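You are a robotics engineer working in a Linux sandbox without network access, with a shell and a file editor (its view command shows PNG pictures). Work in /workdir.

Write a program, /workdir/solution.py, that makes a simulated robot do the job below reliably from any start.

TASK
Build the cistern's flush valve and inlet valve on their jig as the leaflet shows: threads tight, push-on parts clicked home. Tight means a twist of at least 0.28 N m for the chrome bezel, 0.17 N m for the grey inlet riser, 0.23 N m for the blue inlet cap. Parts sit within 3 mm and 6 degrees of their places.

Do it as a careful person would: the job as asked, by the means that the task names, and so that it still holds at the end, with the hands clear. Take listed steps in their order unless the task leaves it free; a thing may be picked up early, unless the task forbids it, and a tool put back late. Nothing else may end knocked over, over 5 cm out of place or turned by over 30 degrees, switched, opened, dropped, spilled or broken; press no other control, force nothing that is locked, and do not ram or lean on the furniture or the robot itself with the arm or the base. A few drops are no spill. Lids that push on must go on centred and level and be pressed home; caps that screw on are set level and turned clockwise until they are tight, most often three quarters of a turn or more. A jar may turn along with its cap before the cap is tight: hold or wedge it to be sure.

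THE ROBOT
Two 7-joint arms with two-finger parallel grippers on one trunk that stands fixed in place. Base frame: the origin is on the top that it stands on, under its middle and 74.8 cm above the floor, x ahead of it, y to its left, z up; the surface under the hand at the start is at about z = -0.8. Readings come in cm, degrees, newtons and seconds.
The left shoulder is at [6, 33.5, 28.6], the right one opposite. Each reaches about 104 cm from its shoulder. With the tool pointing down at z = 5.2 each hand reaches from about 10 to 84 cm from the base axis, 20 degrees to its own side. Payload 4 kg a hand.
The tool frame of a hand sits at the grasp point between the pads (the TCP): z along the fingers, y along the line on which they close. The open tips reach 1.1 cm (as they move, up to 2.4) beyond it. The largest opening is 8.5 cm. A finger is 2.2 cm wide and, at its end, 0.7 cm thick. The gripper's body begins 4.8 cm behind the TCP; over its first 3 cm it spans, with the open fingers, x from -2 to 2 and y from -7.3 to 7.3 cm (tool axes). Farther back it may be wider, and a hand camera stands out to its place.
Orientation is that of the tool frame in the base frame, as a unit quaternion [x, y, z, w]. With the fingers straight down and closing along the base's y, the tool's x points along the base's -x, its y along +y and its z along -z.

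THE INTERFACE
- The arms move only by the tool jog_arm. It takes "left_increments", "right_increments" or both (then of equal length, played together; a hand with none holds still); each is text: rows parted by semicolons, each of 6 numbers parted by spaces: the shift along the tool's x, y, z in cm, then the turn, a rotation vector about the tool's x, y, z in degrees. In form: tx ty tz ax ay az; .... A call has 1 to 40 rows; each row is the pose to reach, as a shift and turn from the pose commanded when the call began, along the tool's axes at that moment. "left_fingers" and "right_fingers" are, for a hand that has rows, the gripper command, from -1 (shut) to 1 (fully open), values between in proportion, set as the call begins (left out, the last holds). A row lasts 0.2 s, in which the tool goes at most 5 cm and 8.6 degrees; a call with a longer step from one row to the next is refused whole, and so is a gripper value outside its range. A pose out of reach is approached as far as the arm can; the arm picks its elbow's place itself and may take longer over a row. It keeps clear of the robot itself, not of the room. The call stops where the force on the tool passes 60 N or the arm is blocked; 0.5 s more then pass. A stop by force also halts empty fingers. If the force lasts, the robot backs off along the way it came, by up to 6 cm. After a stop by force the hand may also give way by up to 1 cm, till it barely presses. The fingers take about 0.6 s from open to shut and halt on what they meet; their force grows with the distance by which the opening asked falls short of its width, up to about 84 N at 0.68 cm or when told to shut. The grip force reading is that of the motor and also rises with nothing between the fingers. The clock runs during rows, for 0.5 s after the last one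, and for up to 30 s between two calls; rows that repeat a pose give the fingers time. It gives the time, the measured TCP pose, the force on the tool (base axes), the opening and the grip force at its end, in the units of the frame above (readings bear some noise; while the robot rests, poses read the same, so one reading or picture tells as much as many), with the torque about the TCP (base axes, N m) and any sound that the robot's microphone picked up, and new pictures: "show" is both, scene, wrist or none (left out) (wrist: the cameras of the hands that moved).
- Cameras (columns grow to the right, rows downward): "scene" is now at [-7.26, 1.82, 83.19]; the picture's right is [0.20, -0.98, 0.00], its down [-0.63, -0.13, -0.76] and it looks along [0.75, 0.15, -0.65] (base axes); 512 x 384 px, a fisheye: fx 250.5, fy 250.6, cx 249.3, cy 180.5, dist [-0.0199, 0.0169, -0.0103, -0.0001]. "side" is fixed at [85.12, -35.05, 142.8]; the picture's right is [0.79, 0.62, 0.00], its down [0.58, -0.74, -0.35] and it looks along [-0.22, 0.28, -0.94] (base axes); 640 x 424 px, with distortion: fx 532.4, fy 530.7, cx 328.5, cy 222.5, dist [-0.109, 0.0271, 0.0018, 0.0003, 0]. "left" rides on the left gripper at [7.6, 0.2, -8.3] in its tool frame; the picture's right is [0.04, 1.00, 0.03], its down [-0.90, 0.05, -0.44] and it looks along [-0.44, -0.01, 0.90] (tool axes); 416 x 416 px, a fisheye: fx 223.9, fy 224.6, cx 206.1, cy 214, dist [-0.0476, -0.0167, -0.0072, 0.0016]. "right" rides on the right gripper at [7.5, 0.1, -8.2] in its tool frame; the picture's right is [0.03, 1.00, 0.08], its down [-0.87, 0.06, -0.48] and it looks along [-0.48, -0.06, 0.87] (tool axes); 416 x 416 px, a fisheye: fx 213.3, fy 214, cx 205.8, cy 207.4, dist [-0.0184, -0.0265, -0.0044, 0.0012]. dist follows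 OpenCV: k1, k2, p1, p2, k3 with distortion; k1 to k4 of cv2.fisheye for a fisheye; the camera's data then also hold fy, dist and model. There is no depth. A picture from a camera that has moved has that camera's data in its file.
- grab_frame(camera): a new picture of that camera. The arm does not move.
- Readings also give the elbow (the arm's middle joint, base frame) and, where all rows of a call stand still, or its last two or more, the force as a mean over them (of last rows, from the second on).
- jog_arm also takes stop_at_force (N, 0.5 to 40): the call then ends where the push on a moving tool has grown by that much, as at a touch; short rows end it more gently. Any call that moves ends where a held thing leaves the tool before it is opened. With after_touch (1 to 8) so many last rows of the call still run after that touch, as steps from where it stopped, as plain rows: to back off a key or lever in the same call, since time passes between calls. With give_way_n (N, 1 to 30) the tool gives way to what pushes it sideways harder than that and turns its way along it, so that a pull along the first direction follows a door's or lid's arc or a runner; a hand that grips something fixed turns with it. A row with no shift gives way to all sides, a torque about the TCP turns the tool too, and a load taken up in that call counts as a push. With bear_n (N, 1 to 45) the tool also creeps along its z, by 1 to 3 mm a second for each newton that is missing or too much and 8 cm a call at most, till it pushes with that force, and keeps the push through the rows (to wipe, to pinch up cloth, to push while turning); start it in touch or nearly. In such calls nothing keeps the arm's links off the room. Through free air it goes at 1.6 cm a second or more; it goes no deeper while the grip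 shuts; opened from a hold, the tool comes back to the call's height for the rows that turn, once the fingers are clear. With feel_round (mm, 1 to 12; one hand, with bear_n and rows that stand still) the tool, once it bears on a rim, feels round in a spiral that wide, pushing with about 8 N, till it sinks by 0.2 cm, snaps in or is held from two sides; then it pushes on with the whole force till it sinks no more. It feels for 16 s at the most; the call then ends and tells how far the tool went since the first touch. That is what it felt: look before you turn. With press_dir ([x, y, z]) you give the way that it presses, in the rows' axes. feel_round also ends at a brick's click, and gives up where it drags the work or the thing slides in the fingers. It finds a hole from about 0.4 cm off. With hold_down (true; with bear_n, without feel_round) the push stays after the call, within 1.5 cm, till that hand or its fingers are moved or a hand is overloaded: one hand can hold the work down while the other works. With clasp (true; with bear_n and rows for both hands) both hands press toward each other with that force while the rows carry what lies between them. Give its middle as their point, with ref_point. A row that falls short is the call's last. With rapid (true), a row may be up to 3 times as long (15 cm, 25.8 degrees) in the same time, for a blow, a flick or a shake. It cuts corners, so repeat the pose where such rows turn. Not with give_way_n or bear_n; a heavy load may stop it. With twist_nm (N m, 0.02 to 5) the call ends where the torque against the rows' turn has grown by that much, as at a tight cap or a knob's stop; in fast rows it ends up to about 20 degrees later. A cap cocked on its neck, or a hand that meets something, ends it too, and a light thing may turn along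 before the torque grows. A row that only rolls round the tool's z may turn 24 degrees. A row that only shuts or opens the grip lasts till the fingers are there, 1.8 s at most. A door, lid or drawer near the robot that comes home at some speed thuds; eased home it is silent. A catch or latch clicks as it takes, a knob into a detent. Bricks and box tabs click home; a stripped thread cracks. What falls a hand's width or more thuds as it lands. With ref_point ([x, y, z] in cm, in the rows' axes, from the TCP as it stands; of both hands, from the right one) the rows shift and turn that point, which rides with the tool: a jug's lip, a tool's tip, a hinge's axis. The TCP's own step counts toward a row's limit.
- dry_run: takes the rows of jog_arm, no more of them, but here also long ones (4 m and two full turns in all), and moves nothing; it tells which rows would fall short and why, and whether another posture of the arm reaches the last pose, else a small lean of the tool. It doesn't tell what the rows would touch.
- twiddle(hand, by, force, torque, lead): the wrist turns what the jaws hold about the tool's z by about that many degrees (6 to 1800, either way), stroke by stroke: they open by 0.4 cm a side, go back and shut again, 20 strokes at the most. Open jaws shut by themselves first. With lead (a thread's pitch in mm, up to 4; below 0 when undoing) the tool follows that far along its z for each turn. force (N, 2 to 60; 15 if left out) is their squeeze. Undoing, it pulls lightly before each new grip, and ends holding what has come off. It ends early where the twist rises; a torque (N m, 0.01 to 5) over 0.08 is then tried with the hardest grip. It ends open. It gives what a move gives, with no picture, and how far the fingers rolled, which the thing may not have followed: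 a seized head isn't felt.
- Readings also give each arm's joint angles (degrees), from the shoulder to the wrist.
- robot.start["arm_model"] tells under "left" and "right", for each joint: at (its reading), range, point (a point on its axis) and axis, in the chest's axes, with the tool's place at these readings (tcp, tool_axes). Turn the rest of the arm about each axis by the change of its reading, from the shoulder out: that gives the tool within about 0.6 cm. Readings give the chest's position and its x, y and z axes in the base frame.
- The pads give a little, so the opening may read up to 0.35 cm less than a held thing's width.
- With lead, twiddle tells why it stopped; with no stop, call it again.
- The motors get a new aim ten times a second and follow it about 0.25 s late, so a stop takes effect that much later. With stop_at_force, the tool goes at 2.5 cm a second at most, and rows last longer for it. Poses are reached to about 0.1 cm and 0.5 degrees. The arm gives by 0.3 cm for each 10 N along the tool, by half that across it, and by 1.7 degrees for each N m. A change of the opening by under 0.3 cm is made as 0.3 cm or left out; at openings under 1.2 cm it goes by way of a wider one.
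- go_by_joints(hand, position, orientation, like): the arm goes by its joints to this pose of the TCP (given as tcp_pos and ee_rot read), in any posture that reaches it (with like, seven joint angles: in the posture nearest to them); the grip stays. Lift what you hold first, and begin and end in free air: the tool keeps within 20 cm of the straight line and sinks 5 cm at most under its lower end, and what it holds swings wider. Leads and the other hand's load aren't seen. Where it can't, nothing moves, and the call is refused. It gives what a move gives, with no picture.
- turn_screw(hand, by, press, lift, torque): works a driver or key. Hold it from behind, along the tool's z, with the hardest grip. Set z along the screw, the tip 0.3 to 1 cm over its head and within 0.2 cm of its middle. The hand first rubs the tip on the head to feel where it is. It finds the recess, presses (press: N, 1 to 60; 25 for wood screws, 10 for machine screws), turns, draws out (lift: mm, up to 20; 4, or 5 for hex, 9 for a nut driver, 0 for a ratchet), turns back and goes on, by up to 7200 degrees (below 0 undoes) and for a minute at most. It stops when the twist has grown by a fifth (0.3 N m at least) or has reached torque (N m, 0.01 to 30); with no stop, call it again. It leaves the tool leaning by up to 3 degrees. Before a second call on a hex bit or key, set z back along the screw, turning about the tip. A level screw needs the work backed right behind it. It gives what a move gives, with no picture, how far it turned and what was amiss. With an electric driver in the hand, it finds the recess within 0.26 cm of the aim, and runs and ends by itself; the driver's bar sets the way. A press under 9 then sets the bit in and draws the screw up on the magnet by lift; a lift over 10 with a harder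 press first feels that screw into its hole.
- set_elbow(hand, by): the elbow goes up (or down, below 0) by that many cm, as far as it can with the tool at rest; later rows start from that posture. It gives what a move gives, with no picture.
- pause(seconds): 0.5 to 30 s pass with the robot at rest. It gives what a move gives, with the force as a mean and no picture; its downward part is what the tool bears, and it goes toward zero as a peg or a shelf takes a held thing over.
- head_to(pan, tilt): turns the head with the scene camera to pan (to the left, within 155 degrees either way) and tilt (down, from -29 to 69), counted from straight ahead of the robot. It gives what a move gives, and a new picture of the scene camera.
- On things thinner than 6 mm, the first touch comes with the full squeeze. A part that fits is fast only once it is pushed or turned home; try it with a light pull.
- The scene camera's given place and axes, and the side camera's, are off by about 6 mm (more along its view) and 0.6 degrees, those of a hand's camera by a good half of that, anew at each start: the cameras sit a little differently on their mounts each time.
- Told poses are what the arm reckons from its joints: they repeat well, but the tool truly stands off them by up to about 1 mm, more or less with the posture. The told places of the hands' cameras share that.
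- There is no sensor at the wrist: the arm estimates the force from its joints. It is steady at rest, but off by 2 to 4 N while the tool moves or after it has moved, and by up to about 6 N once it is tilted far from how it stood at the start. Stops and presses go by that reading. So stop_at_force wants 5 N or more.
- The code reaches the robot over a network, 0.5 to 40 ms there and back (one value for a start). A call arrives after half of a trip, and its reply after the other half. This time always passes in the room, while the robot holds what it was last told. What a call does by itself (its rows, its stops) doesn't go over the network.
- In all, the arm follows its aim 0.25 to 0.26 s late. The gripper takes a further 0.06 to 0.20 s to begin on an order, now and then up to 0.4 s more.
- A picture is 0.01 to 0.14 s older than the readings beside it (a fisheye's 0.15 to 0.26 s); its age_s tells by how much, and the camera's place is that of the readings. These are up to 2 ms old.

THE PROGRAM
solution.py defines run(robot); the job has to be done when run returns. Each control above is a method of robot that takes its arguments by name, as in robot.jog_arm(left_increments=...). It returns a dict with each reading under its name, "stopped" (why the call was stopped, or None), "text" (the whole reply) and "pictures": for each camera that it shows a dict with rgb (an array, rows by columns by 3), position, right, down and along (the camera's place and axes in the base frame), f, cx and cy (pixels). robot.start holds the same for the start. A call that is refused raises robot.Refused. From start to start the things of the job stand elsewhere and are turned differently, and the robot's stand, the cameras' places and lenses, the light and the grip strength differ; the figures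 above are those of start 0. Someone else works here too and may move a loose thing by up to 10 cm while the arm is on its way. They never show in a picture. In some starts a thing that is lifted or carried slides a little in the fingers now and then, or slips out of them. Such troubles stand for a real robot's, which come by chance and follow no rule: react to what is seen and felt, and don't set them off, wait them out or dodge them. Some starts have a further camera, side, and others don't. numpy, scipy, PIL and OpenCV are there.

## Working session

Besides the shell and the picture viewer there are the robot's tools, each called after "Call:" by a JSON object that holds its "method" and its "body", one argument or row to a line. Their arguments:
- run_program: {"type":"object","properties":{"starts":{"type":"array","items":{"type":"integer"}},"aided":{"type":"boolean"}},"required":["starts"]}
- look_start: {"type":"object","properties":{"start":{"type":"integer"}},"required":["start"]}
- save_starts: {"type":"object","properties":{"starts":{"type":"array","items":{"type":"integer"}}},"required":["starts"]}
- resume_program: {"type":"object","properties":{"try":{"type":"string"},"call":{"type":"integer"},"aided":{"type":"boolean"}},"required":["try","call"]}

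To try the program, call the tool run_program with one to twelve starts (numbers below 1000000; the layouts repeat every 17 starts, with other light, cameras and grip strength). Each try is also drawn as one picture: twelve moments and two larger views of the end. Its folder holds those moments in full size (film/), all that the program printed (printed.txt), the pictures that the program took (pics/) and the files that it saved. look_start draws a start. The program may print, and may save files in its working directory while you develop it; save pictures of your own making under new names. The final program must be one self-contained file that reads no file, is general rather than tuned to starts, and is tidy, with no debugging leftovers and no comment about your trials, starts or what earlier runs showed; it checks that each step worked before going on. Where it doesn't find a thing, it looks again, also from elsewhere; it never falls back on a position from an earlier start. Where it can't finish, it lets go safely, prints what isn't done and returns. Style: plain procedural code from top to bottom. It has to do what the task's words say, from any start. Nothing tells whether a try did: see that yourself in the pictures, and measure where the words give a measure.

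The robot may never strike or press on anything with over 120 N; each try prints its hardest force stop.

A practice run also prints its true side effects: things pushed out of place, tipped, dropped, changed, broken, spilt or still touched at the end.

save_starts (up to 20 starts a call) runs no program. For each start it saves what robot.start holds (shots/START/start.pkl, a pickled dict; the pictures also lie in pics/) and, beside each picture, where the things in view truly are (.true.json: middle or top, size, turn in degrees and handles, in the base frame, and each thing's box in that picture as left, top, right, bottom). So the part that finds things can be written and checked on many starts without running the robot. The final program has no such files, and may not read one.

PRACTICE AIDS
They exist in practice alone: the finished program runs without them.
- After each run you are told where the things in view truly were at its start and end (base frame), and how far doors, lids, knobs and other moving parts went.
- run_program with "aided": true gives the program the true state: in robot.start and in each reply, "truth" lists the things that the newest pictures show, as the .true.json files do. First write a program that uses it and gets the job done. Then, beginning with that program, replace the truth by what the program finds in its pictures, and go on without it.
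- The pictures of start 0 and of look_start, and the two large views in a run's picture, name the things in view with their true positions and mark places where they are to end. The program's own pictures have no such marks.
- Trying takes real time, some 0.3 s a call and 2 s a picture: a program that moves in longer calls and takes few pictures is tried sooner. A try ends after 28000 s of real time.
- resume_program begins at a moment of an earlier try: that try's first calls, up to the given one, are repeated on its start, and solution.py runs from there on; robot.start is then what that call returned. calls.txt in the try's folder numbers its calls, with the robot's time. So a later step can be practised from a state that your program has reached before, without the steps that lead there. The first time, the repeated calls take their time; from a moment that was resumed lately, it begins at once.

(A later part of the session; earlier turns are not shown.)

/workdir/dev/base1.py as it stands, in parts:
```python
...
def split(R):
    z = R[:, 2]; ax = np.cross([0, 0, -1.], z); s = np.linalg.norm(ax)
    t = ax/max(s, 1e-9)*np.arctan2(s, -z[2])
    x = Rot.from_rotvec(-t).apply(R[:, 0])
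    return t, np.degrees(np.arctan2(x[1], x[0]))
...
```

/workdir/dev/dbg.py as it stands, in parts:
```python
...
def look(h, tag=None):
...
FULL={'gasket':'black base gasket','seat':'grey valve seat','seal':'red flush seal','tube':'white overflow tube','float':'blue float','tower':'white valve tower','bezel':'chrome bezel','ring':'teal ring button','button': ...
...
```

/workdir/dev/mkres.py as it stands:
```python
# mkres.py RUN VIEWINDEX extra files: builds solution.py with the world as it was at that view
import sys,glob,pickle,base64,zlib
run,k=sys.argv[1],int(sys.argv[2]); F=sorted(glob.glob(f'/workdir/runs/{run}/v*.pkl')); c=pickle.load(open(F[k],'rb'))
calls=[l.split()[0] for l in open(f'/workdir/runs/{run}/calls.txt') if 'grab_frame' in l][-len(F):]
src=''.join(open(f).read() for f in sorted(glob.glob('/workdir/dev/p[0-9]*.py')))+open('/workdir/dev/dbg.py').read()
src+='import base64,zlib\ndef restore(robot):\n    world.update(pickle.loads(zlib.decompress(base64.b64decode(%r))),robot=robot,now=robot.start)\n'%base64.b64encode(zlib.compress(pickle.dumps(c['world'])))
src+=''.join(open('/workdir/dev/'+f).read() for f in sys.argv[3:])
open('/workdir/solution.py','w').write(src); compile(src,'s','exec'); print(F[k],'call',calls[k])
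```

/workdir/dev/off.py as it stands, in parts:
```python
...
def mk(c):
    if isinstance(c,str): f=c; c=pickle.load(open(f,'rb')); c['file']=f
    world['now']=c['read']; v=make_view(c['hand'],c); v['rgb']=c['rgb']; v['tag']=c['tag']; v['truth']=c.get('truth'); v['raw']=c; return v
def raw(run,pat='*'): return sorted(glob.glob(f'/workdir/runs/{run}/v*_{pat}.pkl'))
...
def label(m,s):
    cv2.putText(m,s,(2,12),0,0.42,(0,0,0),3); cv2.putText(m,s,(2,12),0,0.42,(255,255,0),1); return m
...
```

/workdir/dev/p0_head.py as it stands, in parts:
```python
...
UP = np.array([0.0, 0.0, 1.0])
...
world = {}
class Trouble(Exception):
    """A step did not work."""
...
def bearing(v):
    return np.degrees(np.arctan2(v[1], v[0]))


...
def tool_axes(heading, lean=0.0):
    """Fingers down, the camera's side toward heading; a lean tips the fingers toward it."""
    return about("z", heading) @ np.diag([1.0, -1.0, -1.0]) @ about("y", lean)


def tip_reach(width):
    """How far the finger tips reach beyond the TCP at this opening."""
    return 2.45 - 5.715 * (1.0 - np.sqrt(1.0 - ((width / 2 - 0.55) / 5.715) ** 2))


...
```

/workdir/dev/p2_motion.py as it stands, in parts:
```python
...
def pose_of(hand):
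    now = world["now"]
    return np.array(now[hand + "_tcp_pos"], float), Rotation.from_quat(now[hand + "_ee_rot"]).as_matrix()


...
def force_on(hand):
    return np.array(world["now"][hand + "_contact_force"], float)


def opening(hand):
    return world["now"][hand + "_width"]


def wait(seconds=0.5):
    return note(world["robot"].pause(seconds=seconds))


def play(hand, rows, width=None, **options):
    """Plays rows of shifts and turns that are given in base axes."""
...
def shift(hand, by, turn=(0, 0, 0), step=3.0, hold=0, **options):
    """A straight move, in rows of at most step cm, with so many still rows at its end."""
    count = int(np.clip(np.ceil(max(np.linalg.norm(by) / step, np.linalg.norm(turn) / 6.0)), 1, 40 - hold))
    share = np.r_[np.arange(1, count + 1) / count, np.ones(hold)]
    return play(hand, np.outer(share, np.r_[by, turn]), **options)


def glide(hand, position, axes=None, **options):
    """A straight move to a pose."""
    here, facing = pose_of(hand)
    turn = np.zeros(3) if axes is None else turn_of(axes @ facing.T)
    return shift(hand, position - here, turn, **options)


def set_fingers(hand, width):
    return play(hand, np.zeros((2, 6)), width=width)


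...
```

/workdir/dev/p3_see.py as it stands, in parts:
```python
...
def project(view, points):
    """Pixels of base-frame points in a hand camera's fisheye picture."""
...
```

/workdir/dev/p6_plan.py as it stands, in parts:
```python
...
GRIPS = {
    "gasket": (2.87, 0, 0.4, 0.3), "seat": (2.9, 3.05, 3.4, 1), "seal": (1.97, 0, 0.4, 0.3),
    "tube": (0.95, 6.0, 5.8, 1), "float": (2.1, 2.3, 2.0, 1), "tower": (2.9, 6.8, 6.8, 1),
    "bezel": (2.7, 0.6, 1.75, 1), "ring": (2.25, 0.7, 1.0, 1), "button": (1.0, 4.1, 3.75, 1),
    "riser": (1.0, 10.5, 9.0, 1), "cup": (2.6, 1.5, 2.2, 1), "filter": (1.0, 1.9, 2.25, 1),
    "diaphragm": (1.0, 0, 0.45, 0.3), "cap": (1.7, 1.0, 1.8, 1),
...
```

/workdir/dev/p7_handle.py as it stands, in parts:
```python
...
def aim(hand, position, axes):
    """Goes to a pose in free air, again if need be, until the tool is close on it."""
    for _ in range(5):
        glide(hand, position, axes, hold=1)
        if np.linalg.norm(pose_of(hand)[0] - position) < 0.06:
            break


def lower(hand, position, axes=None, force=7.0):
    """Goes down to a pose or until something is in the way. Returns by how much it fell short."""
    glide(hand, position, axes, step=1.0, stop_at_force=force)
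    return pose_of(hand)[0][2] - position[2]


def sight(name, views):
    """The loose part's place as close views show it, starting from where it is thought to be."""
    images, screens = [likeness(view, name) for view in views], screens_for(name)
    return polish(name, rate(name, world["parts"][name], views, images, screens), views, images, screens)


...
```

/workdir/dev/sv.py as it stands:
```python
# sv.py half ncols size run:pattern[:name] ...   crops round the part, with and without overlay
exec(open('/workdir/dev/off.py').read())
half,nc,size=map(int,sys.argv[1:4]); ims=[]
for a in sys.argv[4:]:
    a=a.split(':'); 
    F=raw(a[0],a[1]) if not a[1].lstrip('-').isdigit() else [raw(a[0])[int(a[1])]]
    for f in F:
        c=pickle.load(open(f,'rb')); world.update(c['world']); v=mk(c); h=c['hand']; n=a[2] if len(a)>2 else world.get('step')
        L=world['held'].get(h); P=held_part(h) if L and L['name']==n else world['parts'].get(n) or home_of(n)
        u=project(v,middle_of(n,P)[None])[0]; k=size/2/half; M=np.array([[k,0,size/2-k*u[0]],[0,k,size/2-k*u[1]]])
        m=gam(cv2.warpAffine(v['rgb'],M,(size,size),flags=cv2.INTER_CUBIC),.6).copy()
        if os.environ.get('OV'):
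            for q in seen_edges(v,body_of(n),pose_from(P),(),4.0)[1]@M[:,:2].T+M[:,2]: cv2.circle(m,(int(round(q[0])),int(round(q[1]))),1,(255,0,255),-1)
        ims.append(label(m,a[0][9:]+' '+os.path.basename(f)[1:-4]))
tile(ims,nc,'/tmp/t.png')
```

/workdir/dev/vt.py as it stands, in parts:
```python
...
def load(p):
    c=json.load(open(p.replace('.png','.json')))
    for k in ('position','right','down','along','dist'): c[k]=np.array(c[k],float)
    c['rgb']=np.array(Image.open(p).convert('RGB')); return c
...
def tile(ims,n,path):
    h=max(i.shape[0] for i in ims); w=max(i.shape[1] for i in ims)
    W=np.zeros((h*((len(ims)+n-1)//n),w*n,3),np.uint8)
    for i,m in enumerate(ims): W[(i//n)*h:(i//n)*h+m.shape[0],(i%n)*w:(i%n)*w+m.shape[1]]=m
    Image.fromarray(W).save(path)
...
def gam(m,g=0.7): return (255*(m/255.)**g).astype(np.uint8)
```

Call:
{"method": "run_program", "body": {
  "starts": [1,3,14],
  "aided": true
}}

```text
start 1: the program ran to its end; ended at 535 s after 345 calls; force stops 0; side effects: cw tower is still touched; picture: runs/015_start1/film.png
truly, at the start (base frame, cm): black base gasket middle [38.3, -13.7, -0.4]; red flush seal middle [16.2, 26.5, -0.4]; white overflow tube middle [21.9, 10.9, 4.1], turned -35.0 degrees; blue float middle [30.4, 25.8, 0.9], turned -93.0 degrees; green centre button middle [43.8, 1.0, 1.5], turned 151.0 degrees; black float cup middle [17.2, -6.6, 1.1], turned 90.0 degrees; yellow inlet filter middle [26.2, -32.0, 0.7], turned 76.0 degrees; orange diaphragm middle [25.0, -20.6, -0.4], turned 47.0 degrees; grey valve seat middle [45.3, 28.1, 1.3], turned -49.0 degrees; white valve tower middle [28.5, 41.2, 1.9], turned -47.0 degrees; chrome bezel middle [45.4, 39.2, 0.2], turned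 86.0 degrees; teal ring button middle [32.1, -22.1, -0.1], turned 90.0 degrees; grey inlet riser middle [42.4, -27.4, 7.2], turned -86.0 degrees; blue inlet cap middle [13.8, -18.6, 0.7], turned 144.0 degrees; leaflet middle [60.0, -12.4, 12.9], turned -90.0 degrees
truly, at the end (base frame, cm): black base gasket middle [29.1, -3.5, 2.7]; red flush seal middle [30.2, -2.1, 4.4]; white overflow tube middle [30.6, -0.4, 8.4], turned -40.0 degrees; blue float middle [30.5, -0.9, 7.1], turned -22.0 degrees; green centre button middle [43.8, 1.0, 1.5], turned 151.0 degrees; black float cup middle [17.2, -6.6, 1.1], turned 90.0 degrees; yellow inlet filter middle [26.2, -32.0, 0.7], turned 76.0 degrees; orange diaphragm middle [25.0, -20.6, -0.4], turned 47.0 degrees; grey valve seat middle [30.3, -1.7, 2.5], turned -153.0 degrees; white valve tower middle [28.5, 41.2, 9.4], turned 42.0 degrees; chrome bezel middle [45.4, 39.2, 0.2], turned 86.0 degrees; teal ring button middle [32.1, -22.1, -0.1], turned 90.0 degrees; grey inlet riser middle [42.4, -27.4, 7.2], turned -86.0 degrees; blue inlet cap middle [13.8, -18.6, 0.7], turned 144.0 degrees
TROUBLE tower a way by the joints was refused: it found no way there; nothing moved

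start 3: the program ran to its end; ended at 648 s after 401 calls; force stops 2, the hardest at 74 N; side effects: none; picture: runs/015_start3/film.png
truly, at the start (base frame, cm): black base gasket middle [17.8, -11.6, 0.1]; red flush seal middle [45.9, -4.0, 0.1]; white overflow tube middle [25.3, -14.4, 4.8], turned -117.0 degrees; blue float middle [58.7, 18.3, 1.5], turned 134.0 degrees; green centre button middle [30.0, -9.8, 2.9], turned 168.0 degrees; black float cup middle [23.6, 31.7, 1.7], turned -77.0 degrees; yellow inlet filter middle [53.5, -32.0, 1.3], turned -53.0 degrees; orange diaphragm middle [23.0, -16.4, 0.1], turned 75.0 degrees; grey valve seat middle [20.0, -1.5, 1.9], turned -162.0 degrees; white valve tower middle [43.0, 37.1, 2.6], turned -46.0 degrees; chrome bezel middle [25.2, 4.9, 0.8], turned -18.0 degrees; teal ring button middle [13.2, 8.8, 0.4], turned 30.0 degrees; grey inlet riser middle [44.3, -29.3, 8.2], turned -90.0 degrees; blue inlet cap middle [47.1, -45.8, 1.3], turned 73.0 degrees; leaflet middle [59.7, -7.6, 12.2], turned -95.0 degrees
truly, at the end (base frame, cm): black base gasket middle [31.4, -4.5, 2.9]; red flush seal middle [29.9, 2.9, 0.5]; white overflow tube middle [40.4, -2.0, 1.6], turned 54.0 degrees; blue float middle [46.9, 0.2, 1.5], turned 29.0 degrees; green centre button middle [30.0, -9.8, 2.9], turned 168.0 degrees; black float cup middle [23.6, 31.7, 1.7], turned -77.0 degrees; yellow inlet filter middle [53.5, -32.0, 1.3], turned -53.0 degrees; orange diaphragm middle [23.0, -16.4, 0.1], turned 75.0 degrees; grey valve seat middle [34.3, -2.8, 4.8], turned -129.0 degrees; white valve tower middle [24.9, 0.1, 3.2], turned 126.0 degrees; chrome bezel middle [26.1, 7.3, 0.8], turned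 -14.0 degrees; teal ring button middle [13.2, 8.8, 0.4], turned 30.0 degrees; grey inlet riser middle [44.3, -29.3, 8.2], turned -90.0 degrees; blue inlet cap middle [47.1, -45.8, 1.3], turned 73.0 degrees; leaflet middle [59.7, -7.6, 12.2], turned -95.0 degrees
TROUBLE bezel the bezel is not where it was

start 14: the program ran to its end; ended at 528 s after 332 calls; force stops 0; side effects: cw flush float on the floor; cw tower is still touched; picture: runs/015_start14/film.png
truly, at the start (base frame, cm): black base gasket middle [34.3, -23.6, -0.4]; red flush seal middle [43.2, 2.9, -0.4]; white overflow tube middle [18.8, -6.7, 4.4], turned 127.0 degrees; blue float middle [10.4, -4.7, 1.0], turned 142.0 degrees; green centre button middle [37.3, -0.9, 1.7], turned -136.0 degrees; black float cup middle [45.6, -16.8, 1.2], turned -84.0 degrees; yellow inlet filter middle [55.0, -26.8, 0.9], turned -84.0 degrees; orange diaphragm middle [53.1, -19.3, -0.3], turned 73.0 degrees; grey valve seat middle [38.9, -15.1, 1.4], turned 115.0 degrees; white valve tower middle [19.5, 19.3, 2.1], turned -179.0 degrees; chrome bezel middle [17.9, 0.5, 0.3], turned -16.0 degrees; teal ring button middle [60.2, -15.9, 0.0], turned -101.0 degrees; grey inlet riser middle [72.4, -4.0, 7.7], turned -14.0 degrees; blue inlet cap middle [67.8, -17.0, 0.9], turned -9.0 degrees; leaflet middle [62.6, 17.8, 11.6], turned -18.0 degrees
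truly, at the end (base frame, cm): black base gasket middle [33.5, -21.4, -0.4]; red flush seal middle [44.2, -7.6, 3.9]; white overflow tube middle [44.2, -8.2, 8.0], turned 156.0 degrees; blue float middle [7.6, -57.3, -72.7], turned -55.0 degrees; green centre button middle [37.3, -0.9, 1.7], turned -136.0 degrees; black float cup middle [45.5, -17.7, 1.2], turned -94.0 degrees; yellow inlet filter middle [55.0, -26.8, 0.9], turned -84.0 degrees; orange diaphragm middle [53.1, -19.3, -0.3], turned 73.0 degrees; grey valve seat middle [44.2, -7.6, 2.7], turned 70.0 degrees; white valve tower middle [19.6, 19.3, 9.6], turned 90.0 degrees; chrome bezel middle [17.9, 0.5, 0.3], turned -16.0 degrees; teal ring button middle [60.2, -15.9, 0.0], turned -101.0 degrees; grey inlet riser middle [72.4, -4.0, 7.7], turned -14.0 degrees; blue inlet cap middle [67.8, -17.0, 0.9], turned -9.0 degrees; leaflet middle [62.6, 17.8, 11.6], turned -18.0 degrees
TROUBLE tower there is no clear way for the right arm
```

```bash
cd /workdir/runs && for s in 1 3 14; do grep RESULT 015_start$s/log.txt; done; for s in 1 14; do sed -n '/STEP gasket/,/STEP seat/p' 015_start$s/log.txt | grep -v "wait<" | cut -c1-135; done; cd ../dev;  python3 sv.py 100 6 220 '015_start1:*gasket' '015_start3:*gasket' '015_start14:*gasket'
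```

```text
RESULT gasket stop -0.16 [] [] h6.11 touch 0.18 p10 0.05 p20 -0.07 p32 -0.42 p45 -0.45 h3.54 []
RESULT seat stop 2.74 [] feel 1.05 b10 0.38 b18 -0.00 ['snap'] h1.37 ['snap']
RESULT seal stop 0.59 [] [] h5.25 touch 0.07 p10 0.01 p20 -0.08 p32 -0.13 p45 -0.18 h5.57 ['pop']
RESULT tube stop 0.45 [] b10 0.17 b18 -0.02 ['snap'] h4.58 ['snap']
RESULT float stop 7.95 [] feel 0.25 b10 0.23 b18 0.12 b26 -0.04 [] h7.01 touch 1.02 p10 0.86 p20 0.72 p32 0.53 p45 0.47 h6.69 []
RESULT gasket stop 0.08 [] [] h3.55 touch -0.55 p10 -0.57 p20 -0.58 p32 -0.58 p45 -0.57 h3.55 []
RESULT seat stop 3.07 [] feel 2.51 b10 2.46 b18 2.45 b26 2.45 [] h3.02 touch 1.23 p10 1.22 p20 1.22 p32 1.22 p45 1.19 h3.02 []
RESULT seal stop 1.38 [] [] h0.62 touch 2.02 p10 1.94 p20 1.85 p32 1.88 p45 1.85 h0.62 []
RESULT tube stop 4.00 [] feel 3.84 b10 3.84 b18 3.83 b26 3.82 [] h-3.22 touch -0.61 p10 -3.34 p20 -6.40 p32 -6.48 p45 -6.51 h-3.22 []
RESULT float stop 1.53 [] b10 1.53 b18 1.53 b26 1.51 [] h0.08 touch -0.59 p10 -1.95 p20 -2.01 p32 -2.16 p45 -2.42 h0.08 []
RESULT tower stop 2.11 [] b10 2.10 b18 2.09 b26 2.10 [] h-2.20 touch -0.63 p10 -3.10 p20 -6.47 p32 -8.72 p45 -8.91 h-2.20 []
RESULT gasket stop -0.42 [] [] h0.13 touch -0.51 p10 -0.52 p20 -0.53 p32 -0.52 p45 -0.62 h0.13 []
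RESULT seat stop 0.14 [] b10 0.13 b18 0.12 b26 0.12 [] h1.53 touch 0.22 p10 0.20 p20 0.18 p32 0.14 p45 0.06 h1.43 ['snap']
RESULT seal stop 0.65 [] [] h5.31 touch 0.18 p10 0.13 p20 0.06 p32 -0.03 p45 -0.09 h5.21 []
RESULT tube stop 1.55 [] feel 0.09 b10 0.03 b18 -0.05 b26 -0.19 [] h4.42 touch 0.08 p10 0.02 p20 -0.02 p32 -0.62 p45 -0.63 h3.81 []
RESULT float stop 7.58 [] b10 7.45 b18 7.40 b26 7.12 [] h0.41 touch 4.30 p10 2.67 p20 -0.90 p32 -2.84 p45 -2.89 h-74.72 ['thud', 'thud, thud, thud']
STEP gasket
   set_fingers<pick t241 l [ 25.14 -36.85  20.69]  F [ 1.  -2.2  1.5] Tz0.05 w 7.23 0.1  
   go_joints<route<park<trave t242 r [ 42.39 -23.13  66.04]  F [ 0.3 -2.1 -1.5] Tz0.22 w 8.51 0.2  
   go_joints<route<travel<pic t245 l [ 38.3  -13.67   4.82]  F [-0.1 -1.5  2.1] Tz0.04 w 7.23 0.1  
 sight gasket [-0.04 -0.02  0.03] [0. 0. 1.] score 0.83
  TRUTH gasket [38.3, -13.7, -0.4] tilt None yaw None -0.1 h0.11 err [-0.   -0.02 -0.07]
   glide<pick t247 l [ 38.32 -13.67   2.93]  F [-0.3 -0.5  1.4] Tz0.14 w 7.23 0.1  
   glide<lower<pick t249 l [ 38.33 -13.69   1.21]  F [-1.4 -1.1  2.6] Tz0.17 w 7.23 0.0  
   glide<aim<pick t250 l [ 38.26 -13.82   1.3 ]  F [ 0.1 -0.2  0.9] Tz0.04 w 7.23 0.1  
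   glide<aim<pick t250 l [ 38.29 -13.66   1.17]  F [-0.1 -0.2  1.2] Tz0.03 w 7.23 0.2  
   glide<aim<pick t251 l [ 38.32 -13.66   1.26]  F [-0.5 -0.1  1.5] Tz-0.05 w 7.23 0.0  
   glide<aim<pick t252 l [ 38.37 -13.75   1.26]  F [-0.8  0.3  1.6] Tz-0.01 w 7.23 0.1  
   glide<aim<pick t253 l [ 38.23 -13.77   1.22]  F [-0.4  0.2  0.9] Tz-0.07 w 7.23 0.0  
   set_fingers<pick t254 l [ 38.25 -13.77   1.33]  F [-0.6 -0.5  2.7] Tz-0.03 w 5.05 0.1  
 load gasket [-0.   -0.02  2.12] moved [-0.04 -0.02 -0.  ] [0.08 0.01 0.  ] score 0.70
  TRUTH gasket [38.4, -13.7, -0.4] tilt None yaw None -0.1 h0.11 err [-0.15 -0.06 -0.07]
   pick t256 l [ 38.21 -13.74   4.88]  F [-0.9 -0.9  1.7] Tz-0.07 w 5.05 0.1  
   go_joints<route<park<trave t258 r [ 42.39 -23.13  66.04]  F [ 0.3 -2.1 -1.5] Tz0.22 w 8.51 0.0  
   go_joints<route<travel<mou t259 l [ 38.19 -13.76  12.01]  F [-1.5 -0.2  1. ] Tz-0.19 w 5.05 0.1  
   go_joints<route<travel<mou t264 l [30.23 -1.65 11.96]  F [ 0.7 -0.8  2.2] Tz0.05 w 5.05 0.0  
   go_joints<route<travel<mou t265 l [30.21 -1.74  7.78]  F [-1.3 -0.2  1.2] Tz0.22 w 5.05 0.1  
 load gasket [ 0.25 -0.02  2.52] moved [ 0.25 -0.    0.4 ] [-11.83   0.05   1.19] score 0.38
  TRUTH gasket [30.2, -1.8, 5.9] tilt None yaw None 7.2 h6.86 err [ 0.05 -0.14 -0.3 ]
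 home gasket [0.03 0.03 0.  ] 0.5716997064776591
   glide<aim<mount_part t267 l [30.3  -1.92  5.62] d[0.02 0.05 0.82] F [-0.5  1.4  2.9] Tz-0.06 w 5.05 0.1  
   glide<lower<mount_part t268 l [30.39 -2.05  4.64] d[ 0.12 -0.1  -0.16] F [-1.   1.2  7.7] Tz-0.08 w 5.05 1.4  
  TRUTH gasket [30.4, -1.7, 2.9] tilt None yaw None 3.4 h3.64 err [ 0.   -0.09 -0.45]
   set_fingers<mount_part t272 l [30.39 -2.03  4.76]  F [-2.2  0.5  1.6] Tz-0.16 w 7.13 0.1  
   glide<mount_part t273 l [30.2  -1.65  7.14]  F [-0.6 -0.8  1.3] Tz-0.17 w 7.13 0.0  
  TRUTH gasket [31.2, -1.4, 5.2] tilt None yaw None 6.0 h6.11 
   set_fingers<mount_part t275 l [30.22 -1.64  7.07]  F [-0.7 -0.8  1.4] Tz-0.19 w 4.03 0.0  
   glide<lower<mount_part t277 l [30.22 -1.72  5.38]  F [-1.8  0.6  4.1] Tz-0.05 w 4.03 0.4 3 (left hand): the force on the tool change
   mount_part<_run_code t278 l [30.26 -1.71  5.25]  F [-2.8  0.7 10.2] Tz-0.02 w 4.09 1.6  
   mount_part<_run_code t280 l [30.32 -1.67  5.13]  F [-3.4  0.6 20.2] Tz-0.02 w 4.12 3.7  
   mount_part<_run_code t282 l [30.17 -1.68  4.78]  F [-6.7  1.2 33.1] Tz0.00 w 4.22 12.0  
   mount_part<_run_code t284 l [30.19 -1.68  4.75]  F [-10.9   3.2  49.3] Tz-0.21 w 4.19 15.8  
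   glide<mount_part t285 l [30.28 -1.12  6.24]  F [-1.1 -0.1  0.6] Tz-0.05 w 3.89 0.1 2 (left hand): the held thing left the tool; the 
   set_fingers<mount_part t286 l [30.29 -1.13  6.25]  F [-1.3 -0.2  0.7] Tz-0.03 w 6.07 0.0  
  TRUTH gasket [29.1, -1.6, 2.8] tilt None yaw None 3.7 h3.54 
RESULT gasket stop -0.16 [] [] h6.11 touch 0.18 p10 0.05 p20 -0.07 p32 -0.42 p45 -0.45 h3.54 []
STEP seat
STEP gasket
   set_fingers<pick t224 l [ 78.34 -16.36  20.6 ]  F [ 0.  -0.4 -1.4] Tz0.08 w 7.45 0.1  
   go_joints<route<travel<pic t227 l [ 34.37 -23.53   4.83]  F [ 0.2  0.5 -2.2] Tz0.16 w 7.45 0.0  
 sight gasket [-0.15  0.01  0.02] [0. 0. 1.] score 0.92
  TRUTH gasket [34.3, -23.6, -0.4] tilt None yaw None 0.0 h0.13 err [-0.05  0.03 -0.1 ]
   glide<pick t229 l [ 34.22 -23.64   2.87]  F [-2.3  0.  -1.2] Tz-0.05 w 7.45 0.0  
   glide<lower<pick t230 l [ 34.26 -23.62   1.1 ]  F [-0.9 -0.8 -0.5] Tz0.08 w 7.45 0.0  
   glide<aim<pick t231 l [ 34.23 -23.5    1.14]  F [-1.9 -0.5 -2.2] Tz0.07 w 7.45 0.0  
   glide<aim<pick t232 l [ 34.23 -23.62   1.12]  F [-2.3  0.7 -1.4] Tz-0.03 w 7.45 0.0  
   set_fingers<pick t233 l [ 34.36 -23.66   1.25]  F [-0.5 -0.5  3.3] Tz-0.09 w 5.31 0.5  
 load gasket [-0.23 -0.04  2.27] moved [-0.11 -0.04  0.18] [4.12 0.05 0.15] score 0.75
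  TRUTH gasket [34.4, -23.6, -0.4] tilt None yaw None 0.0 h0.13 err [-0.07  0.14 -0.28]
   pick t236 l [ 34.25 -23.58   4.75]  F [-1.  -0.1 -1.2] Tz-0.17 w 5.31 0.1  
   go_joints<route<travel<mou t237 l [ 34.33 -23.58  12.05]  F [-0.9  0.8 -1.4] Tz-0.20 w 5.31 0.0  
   go_joints<route<travel<mou t240 l [44.29 -7.56 11.99]  F [ 0.2 -0.2 -1. ] Tz0.08 w 5.31 0.0  
   go_joints<route<travel<mou t241 l [44.23 -7.56  8.07]  F [-0.8  0.3 -0.6] Tz0.05 w 5.31 0.2  
 load gasket [ 0.11 -0.03  2.79] moved [0.34 0.01 0.52] [-1.32 -0.02 -0.08] score 0.18
  TRUTH gasket [33.5, -21.4, -0.4] tilt None yaw None 0.0 h0.13 err [10.74 13.5   6.12]
 home gasket [-0.16 -0.03 -0.  ] 0.5601051063862148
   glide<aim<mount_part t243 l [44.12 -7.22  5.95] d[0.03 0.06 0.76] F [-0.6 -0.7 -1.5] Tz0.12 w 5.31 0.1  
   glide<aim<mount_part t244 l [44.09 -7.32  6.07] d[ 0.01 -0.05  0.88] F [-0.7  0.  -0.7] Tz-0.05 w 5.31 0.2  
   glide<aim<mount_part t245 l [44.09 -7.31  6.05] d[ 0.01 -0.04  0.86] F [-0.6  0.  -0.7] Tz-0.05 w 5.31 0.0  
   glide<lower<mount_part t246 l [44.04 -7.26  4.77] d[-0.05  0.02 -0.42] F [-1.4  1.3 -0.9] Tz0.04 w 5.31 0.1  
  TRUTH gasket [33.5, -21.4, -0.4] tilt None yaw None 0.0 h0.13 err [10.57 13.89  2.75]
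   set_fingers<mount_part t249 l [44.04 -7.26  4.79]  F [-1.4  1.2 -0.8] Tz0.04 w 7.51 0.2  
   glide<mount_part t250 l [44.13 -7.4   7.58]  F [-0.6  1.9 -1.5] Tz0.05 w 7.51 0.1  
  TRUTH gasket [33.5, -21.4, -0.4] tilt None yaw None 0.0 h0.13 
   set_fingers<mount_part t253 l [44.15 -7.45  7.57]  F [-1.2  1.7 -2.2] Tz-0.01 w 4.23 0.0  
   glide<lower<mount_part t254 l [44.14 -7.54  4.82]  F [ 0.2 -0.6  0.2] Tz0.07 w 4.23 0.1  
   mount_part<_run_code t256 l [44.16 -7.55  4.81]  F [-2.6  2.3  9.6] Tz0.07 w 4.29 1.5  
   mount_part<_run_code t258 l [44.18 -7.55  4.8 ]  F [-4.2  5.5 21.1] Tz0.05 w 4.32 5.3  
   mount_part<_run_code t260 l [44.18 -7.56  4.81]  F [-8.1 10.2 30.6] Tz0.11 w 4.21 9.6  
   mount_part<_run_code t262 l [44.53 -7.57  4.71]  F [-5.8 13.  41.8] Tz-0.39 w 4.84 50.7  
   glide<mount_part t263 l [44.09 -7.6   4.96]  F [-1.   1.4  2. ] Tz-0.05 w 4.23 0.6 2 (left hand): the held thing left the tool; the 
   set_fingers<mount_part t264 l [44.1  -7.56  4.86]  F [-1.9  1.3 -1. ] Tz0.08 w 6.09 0.1  
  TRUTH gasket [33.5, -21.4, -0.4] tilt None yaw None 0.0 h0.13 
RESULT gasket stop -0.42 [] [] h0.13 touch -0.51 p10 -0.52 p20 -0.53 p32 -0.52 p45 -0.62 h0.13 []
STEP seat
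```

View /tmp/t.png

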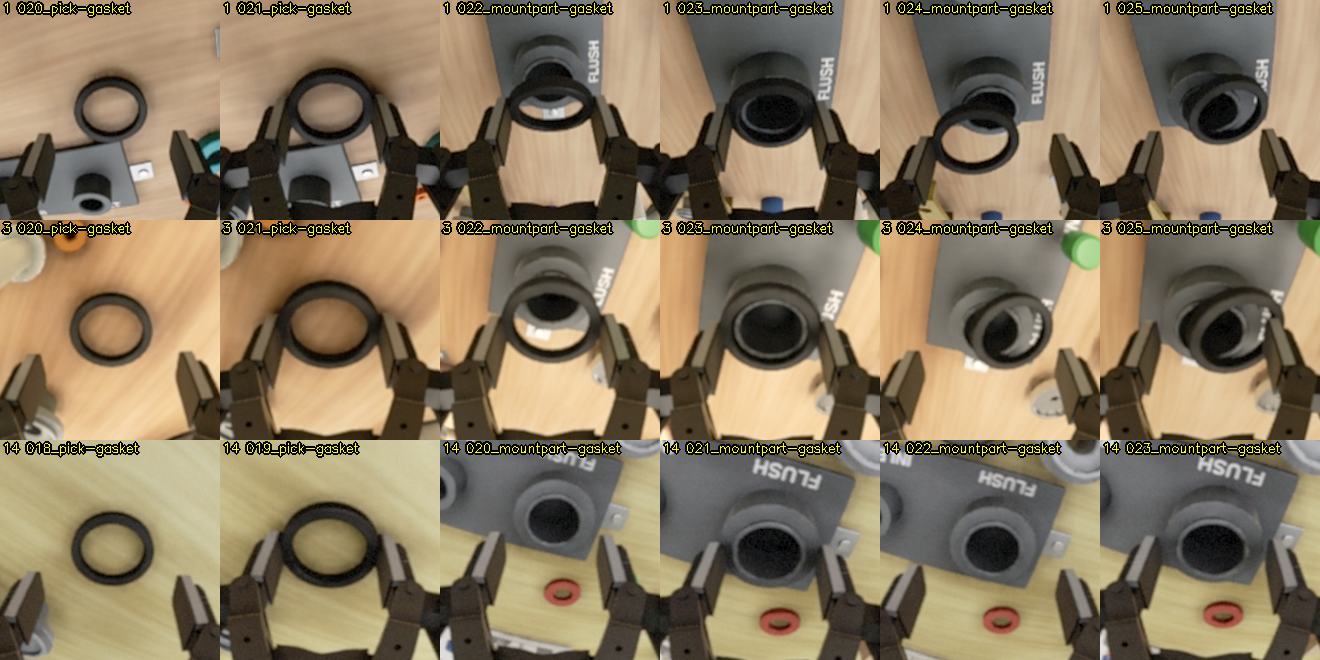

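```bash
cd /workdir/dev && cat > zt.py <<'EOF'
# zt.py half ncols size run:idx ...  crops round the finger tips
exec(open('/workdir/dev/off.py').read())
half,nc,size=map(int,sys.argv[1:4]); ims=[]
for a in sys.argv[4:]:
    a=a.split(':'); F=raw(a[0],a[1]) if not a[1].lstrip('-').isdigit() else [raw(a[0])[int(a[1])]]
    for f in F:
        c=pickle.load(open(f,'rb')); world.update(c['world']); v=mk(c)
        u=project(v,(v['tcp']+2.2*v['tool'][:,2])[None])[0]; k=size/2/half; H=int(size*.72); M=np.array([[k,0,size/2-k*u[0]],[0,k,H/2-k*u[1]]])
        ims.append(label(gam(cv2.warpAffine(v['rgb'],M,(size,H),flags=cv2.INTER_CUBIC),.5).copy(),a[0][9:]+' '+os.path.basename(f)[1:-4]))
tile(ims,nc,'/tmp/t.png')
EOF
python3 zt.py 75 3 460 015_start1:22 015_start1:23 015_start1:24 015_start3:22 015_start3:23 014_start3:7
```

```text
(no output)
```

View /tmp/t.png

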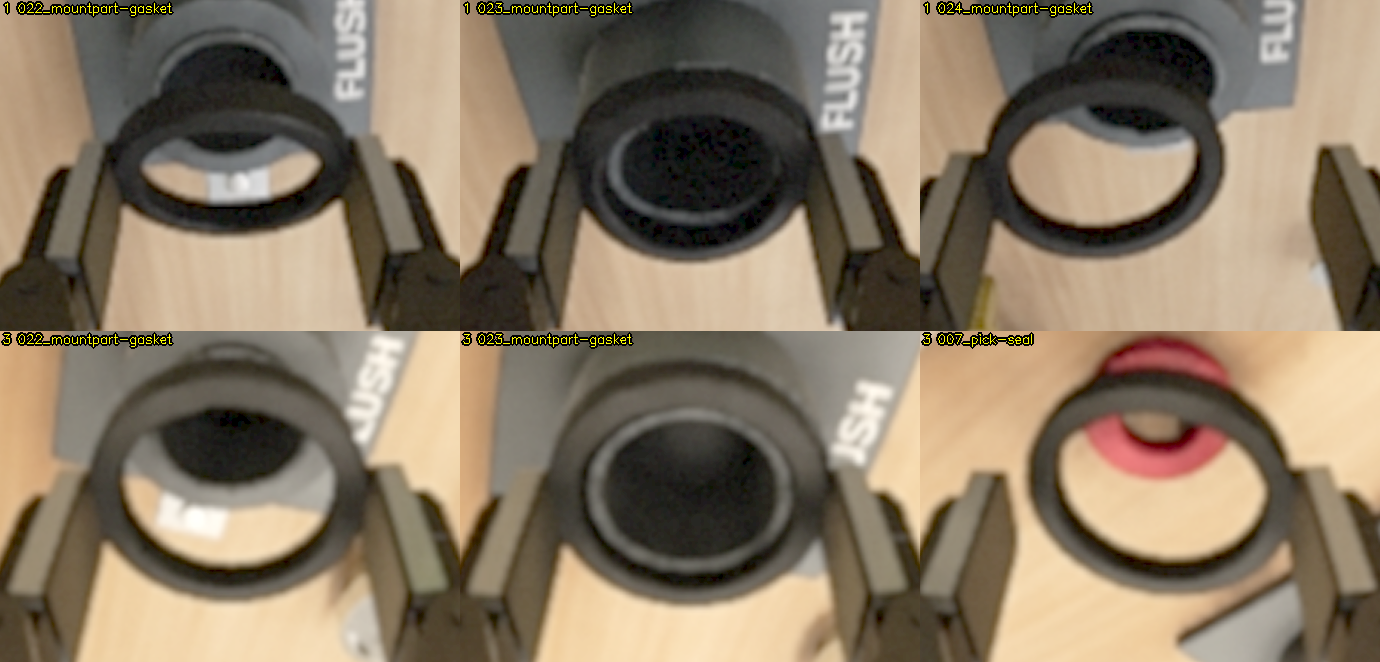

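```bash
cd /workdir/dev && cat > e8.py <<'EOF'
def T(h,n):
    v=look(h); t=v['truth'][FULL[n]]; return np.array(t['centre']),t.get('top_z') or t['foot_top_z'][1]
def trial(h,n,kind,tips,sq,rel,xo=0):
    s=world['scale']; w=2*GRIPS[n][0]*s; b=world['bench']; R=world['R']
    c,_=T(h,n); world['parts'][n]['foot']=np.r_[c[:2],b]; P=sight(n,[look(h)]); f=np.r_[P['foot'][:2],b]
    op,cl,yo={'out':(w+1.2,w-sq,0),'in':(1.2,2.33*s+sq,0),'wall':(2.2,sq,2.45*s)}[kind]
    q=f+R[:,1]*yo+R[:,0]*xo+(tips+tip_reach(cl))*UP
    glide(h,q+1.5*UP,R,width=op,hold=2); aim(h,q,R); set_fingers(h,cl); z0=pose_of(h)[0][2]; wd=opening(h); f0=force_on(h)[2]
    shift(h,3*UP,step=1); shift(h,[3,0,0],(0,0,20)); shift(h,[-3,0,0],(0,0,-20)); c1,top=T(h,n); tz=pose_of(h)[0][2]-tip_reach(wd)
    glide(h,q+rel*UP,R,step=.7,hold=1); f1=force_on(h)[2]; set_fingers(h,op); shift(h,3*UP,step=1); c2,_=T(h,n)
    print(n[:3],kind,tips,sq,rel,xo,'| tips %.2f sq %.2f F%.0f| mid-tips %.1f thick %.1f F%.0f| moved'%(z0-b-tip_reach(wd),w-wd,f0,c1[2]-tz,2*(top-c1[2]),f1),np.round((c2-c)@R,1))
    for k in range(3):
        if c2[2]<b+1.2: break
        set_fingers(h,8.5)
        play(h,[[0,0,d,0,0,0] for d in (12,12,0,0,12,12,0,0)],rapid=True); c2,_=T(h,n); print('shaken',c2)
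    if c2[2]>b+1.2: raise Trouble('stuck')
def run(robot):
    restore(robot); h='left' if pose_of('left')[0][2]<20 else 'right'; p,R=pose_of(h); world['R']=tool_axes(bearing(R[:,0]))
    lower(h,p-5*UP,world['R'],6); wait(); print('touch',pose_of(h)[0][2]-tip_reach(opening(h))-world['bench'],opening(h)); glide(h,p)
    for a in [('out',.06,.3,.45),('out',.06,.5,.45),('out',.06,.7,.45),('out',.15,.5,.45),('out',-.15,.5,.6),('in',.06,.3,.45),('in',.06,.6,.45),('wall',.06,.7,.3),('wall',.06,.62,.3)]*2+[('out',.06,.5,.45,.55),('out',.06,.5,0.1),('out',.06,.5,-0.1)]:
        trial(h,'gasket',*a)
EOF
python3 mkres.py 015_start14 18 e8.py
```

```text
/workdir/runs/015_start14/v018_pick-gasket.pkl call 93
```

Call:
{"method": "resume_program", "body": {
  "try": "015_start14",
  "call": 93,
  "aided": true
}}

```text
start 14: the program crashed; ended at 234 s after 5 calls; force stops 0; side effects: none; picture: runs/016_start14/film.png
truly, at the start (base frame, cm): black base gasket middle [34.3, -23.6, -0.4]; red flush seal middle [43.2, 2.9, -0.4]; white overflow tube middle [18.8, -6.7, 4.4], turned 127.0 degrees; blue float middle [10.4, -4.7, 1.0], turned 142.0 degrees; green centre button middle [37.3, -0.9, 1.7], turned -136.0 degrees; black float cup middle [45.6, -16.8, 1.2], turned -84.0 degrees; yellow inlet filter middle [55.0, -26.8, 0.9], turned -84.0 degrees; orange diaphragm middle [53.1, -19.3, -0.3], turned 73.0 degrees; grey valve seat middle [38.9, -15.1, 1.4], turned 115.0 degrees; white valve tower middle [19.5, 19.3, 2.1], turned -179.0 degrees; chrome bezel middle [17.9, 0.5, 0.3], turned -16.0 degrees; teal ring button middle [60.2, -15.9, 0.0], turned -101.0 degrees; grey inlet riser middle [72.4, -4.0, 7.7], turned -14.0 degrees;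 blue inlet cap middle [67.8, -17.0, 0.9], turned -9.0 degrees; leaflet middle [62.6, 17.8, 11.6], turned -18.0 degrees
truly, at the end (base frame, cm): black base gasket middle [34.3, -23.6, -0.4]; red flush seal middle [43.2, 2.9, -0.4]; white overflow tube middle [18.8, -6.7, 4.4], turned 127.0 degrees; blue float middle [10.4, -4.7, 1.0], turned 142.0 degrees; green centre button middle [37.3, -0.9, 1.7], turned -136.0 degrees; black float cup middle [45.6, -16.8, 1.2], turned -84.0 degrees; yellow inlet filter middle [55.0, -26.8, 0.9], turned -84.0 degrees; orange diaphragm middle [53.1, -19.3, -0.3], turned 73.0 degrees; grey valve seat middle [38.9, -15.1, 1.4], turned 115.0 degrees; white valve tower middle [19.5, 19.3, 2.1], turned -179.0 degrees; chrome bezel middle [17.9, 0.5, 0.3], turned -16.0 degrees; teal ring button middle [60.2, -15.9, 0.0], turned -101.0 degrees; grey inlet riser middle [72.4, -4.0, 7.7], turned -14.0 degrees; blue inlet cap middle [67.8, -17.0, 0.9], turned -9.0 degrees
touch 0.10798757559231098 7.45
Traceback (most recent call last):
  File "solution.py", line 1585, in run
    trial(h,'gasket',*a)
    ~~~~~^^^^^^^^^^^^^^^
  File "solution.py", line 1569, in trial
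    c,_=T(h,n); world['parts'][n]['foot']=np.r_[c[:2],b]; P=sight(n,[look(h)]); f=np.r_[P['foot'][:2],b]
        ~^^^^^
  File "solution.py", line 1566, in T
    v=look(h); t=v['truth'][FULL[n]]; return np.array(t['centre']),t.get('top_z') or t['foot_top_z'][1]
                                                                                     ~^^^^^^^^^^^^^^
KeyError: 'foot_top_z'
```

```bash
cat /workdir/runs/016_start14/printed.txt | head -12
```

```text
touch 0.10798757559231098 7.45
Traceback (most recent call last):
  File "solution.py", line 1585, in run
    trial(h,'gasket',*a)
    ~~~~~^^^^^^^^^^^^^^^
  File "solution.py", line 1569, in trial
    c,_=T(h,n); world['parts'][n]['foot']=np.r_[c[:2],b]; P=sight(n,[look(h)]); f=np.r_[P['foot'][:2],b]
        ~^^^^^
```

```bash
cd /workdir/dev && sed -i "s/t.get('top_z') or t\['foot_top_z'\]\[1\]/t['top_z'] if 'top_z' in t else t['foot_top_z'][1]/; s/opening(h)); glide(h,p)/opening(h)); world['bench']=pose_of(h)[0][2]-tip_reach(opening(h)); glide(h,p)/" e8.py && python3 mkres.py 015_start14 18 e8.py
```

```text
/workdir/runs/015_start14/v018_pick-gasket.pkl call 93
```

Call:
{"method": "resume_program", "body": {
  "try": "015_start14",
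  "call": 93,
  "aided": true
}}

```text
start 14: the program crashed; ended at 267 s after 35 calls; force stops 0; side effects: the hand isn't clear of cw base ring; picture: runs/017_start14/film.png
truly, at the start (base frame, cm): black base gasket middle [34.3, -23.6, -0.4]; red flush seal middle [43.2, 2.9, -0.4]; white overflow tube middle [18.8, -6.7, 4.4], turned 127.0 degrees; blue float middle [10.4, -4.7, 1.0], turned 142.0 degrees; green centre button middle [37.3, -0.9, 1.7], turned -136.0 degrees; black float cup middle [45.6, -16.8, 1.2], turned -84.0 degrees; yellow inlet filter middle [55.0, -26.8, 0.9], turned -84.0 degrees; orange diaphragm middle [53.1, -19.3, -0.3], turned 73.0 degrees; grey valve seat middle [38.9, -15.1, 1.4], turned 115.0 degrees; white valve tower middle [19.5, 19.3, 2.1], turned -179.0 degrees; chrome bezel middle [17.9, 0.5, 0.3], turned -16.0 degrees; teal ring button middle [60.2, -15.9, 0.0], turned -101.0 degrees; grey inlet riser middle [72.4, -4.0, 7.7], turned -14.0 degrees; blue inlet cap middle [67.8, -17.0, 0.9], turned -9.0 degrees; leaflet middle [62.6, 17.8, 11.6], turned -18.0 degrees
truly, at the end (base frame, cm): black base gasket middle [34.8, -24.1, 1.9]; red flush seal middle [43.2, 2.9, -0.4]; white overflow tube middle [18.8, -6.7, 4.4], turned 127.0 degrees; blue float middle [10.4, -4.7, 1.0], turned 142.0 degrees; green centre button middle [37.3, -0.9, 1.7], turned -136.0 degrees; black float cup middle [45.6, -16.8, 1.2], turned -84.0 degrees; yellow inlet filter middle [55.0, -26.8, 0.9], turned -84.0 degrees; orange diaphragm middle [53.1, -19.3, -0.3], turned 73.0 degrees; grey valve seat middle [38.9, -15.1, 1.4], turned 115.0 degrees; white valve tower middle [19.5, 19.3, 2.1], turned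 -179.0 degrees; chrome bezel middle [17.9, 0.5, 0.3], turned -16.0 degrees; teal ring button middle [60.2, -15.9, 0.0], turned -101.0 degrees; grey inlet riser middle [72.4, -4.0, 7.7], turned -14.0 degrees; blue inlet cap middle [67.8, -17.0, 0.9], turned -9.0 degrees
touch 0.09798757559231097 7.45
gas out 0.06 0.3 0.45 0 | tips 0.04 sq 0.34 F-1| mid-tips -0.7 thick 5.2 F9| moved [ 0.6 -0.3 -2.3]
shaken [ 34.8 -24.1   1.9]
shaken [ 34.8 -24.1   1.9]
shaken [ 34.8 -24.1   1.9]
Traceback (most recent call last):
  File "solution.py", line 1585, in run
    trial(h,'gasket',*a)
    ~~~~~^^^^^^^^^^^^^^^
  File "solution.py", line 1580, in trial
    if c2[2]>b+1.2: raise Trouble('stuck')
                    ^^^^^^^^^^^^^^^^^^^^^^
<run_path>.Trouble: stuck
```

```bash
cd /workdir/dev && grep -v "wait<" ../runs/017_start14/log.txt | cut -c1-110 | head -16; python3 zt.py 75 3 400 017_start14:2 017_start14:3 015_start14:19
```

```text
   glide<lower t230 l [ 34.39 -23.57   0.71]  F [-1.2  1.   0.8] Tz0.10 w 7.45 0.3 5 (left hand): the force on
   glide t232 l [ 34.44 -23.5    4.85]  F [-0.3  0.7 -1.1] Tz-0.12 w 7.45 0.0  
 sight gasket [-0.04  0.02 -0.01] [0. 0. 1.] score 0.92
  TRUTH gasket [34.3, -23.6, -0.4] tilt None yaw None 0.0 h0.03 err [-0.04  0.02 -0.04]
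   glide<trial t236 l [ 34.2  -23.61   2.72]  F [-0.4 -0.5 -0.5] Tz-0.03 w 6.84 0.0  
   glide<aim<trial t237 l [ 34.24 -23.58   1.4 ]  F [-1.   1.2 -1.2] Tz-0.11 w 6.84 0.0  
   glide<aim<trial t238 l [ 34.35 -23.55   1.37]  F [-2.2 -0.8 -1.4] Tz-0.09 w 6.84 0.0  
   glide<aim<trial t239 l [ 34.25 -23.55   1.26]  F [-1.2  0.2 -1.3] Tz0.02 w 6.84 0.1  
   glide<aim<trial t240 l [ 34.25 -23.56   1.28]  F [-1.2  0.2 -1.2] Tz0.01 w 6.84 0.1  
   set_fingers<trial t241 l [ 34.27 -23.62   1.31]  F [-1.5  0.7 -1. ] Tz-0.03 w 5.31 0.0  
   trial t242 l [ 34.25 -23.59   4.34]  F [-0.4  0.3 -1.4] Tz-0.08 w 5.31 0.1  
   trial t244 l [ 37.28 -23.61   4.4 ]  F [-2.3  0.4 -2. ] Tz-0.01 w 5.31 0.1  
   trial t245 l [ 34.23 -23.62   4.35]  F [-0.1  1.9 -1.5] Tz0.02 w 5.31 0.2  
   glide<trial t248 l [ 34.25 -23.81   2.47]  F [-2.1  0.6  9. ] Tz0.25 w 5.39 3.4  
   set_fingers<trial t250 l [ 34.18 -24.     2.94]  F [ 0.4  0.3 -0.6] Tz-0.06 w 6.84 0.9  
   trial t252 l [ 34.27 -23.59   4.78]  F [-1.9  1.1 -2.2] Tz-0.07 w 6.84 0.1  
```

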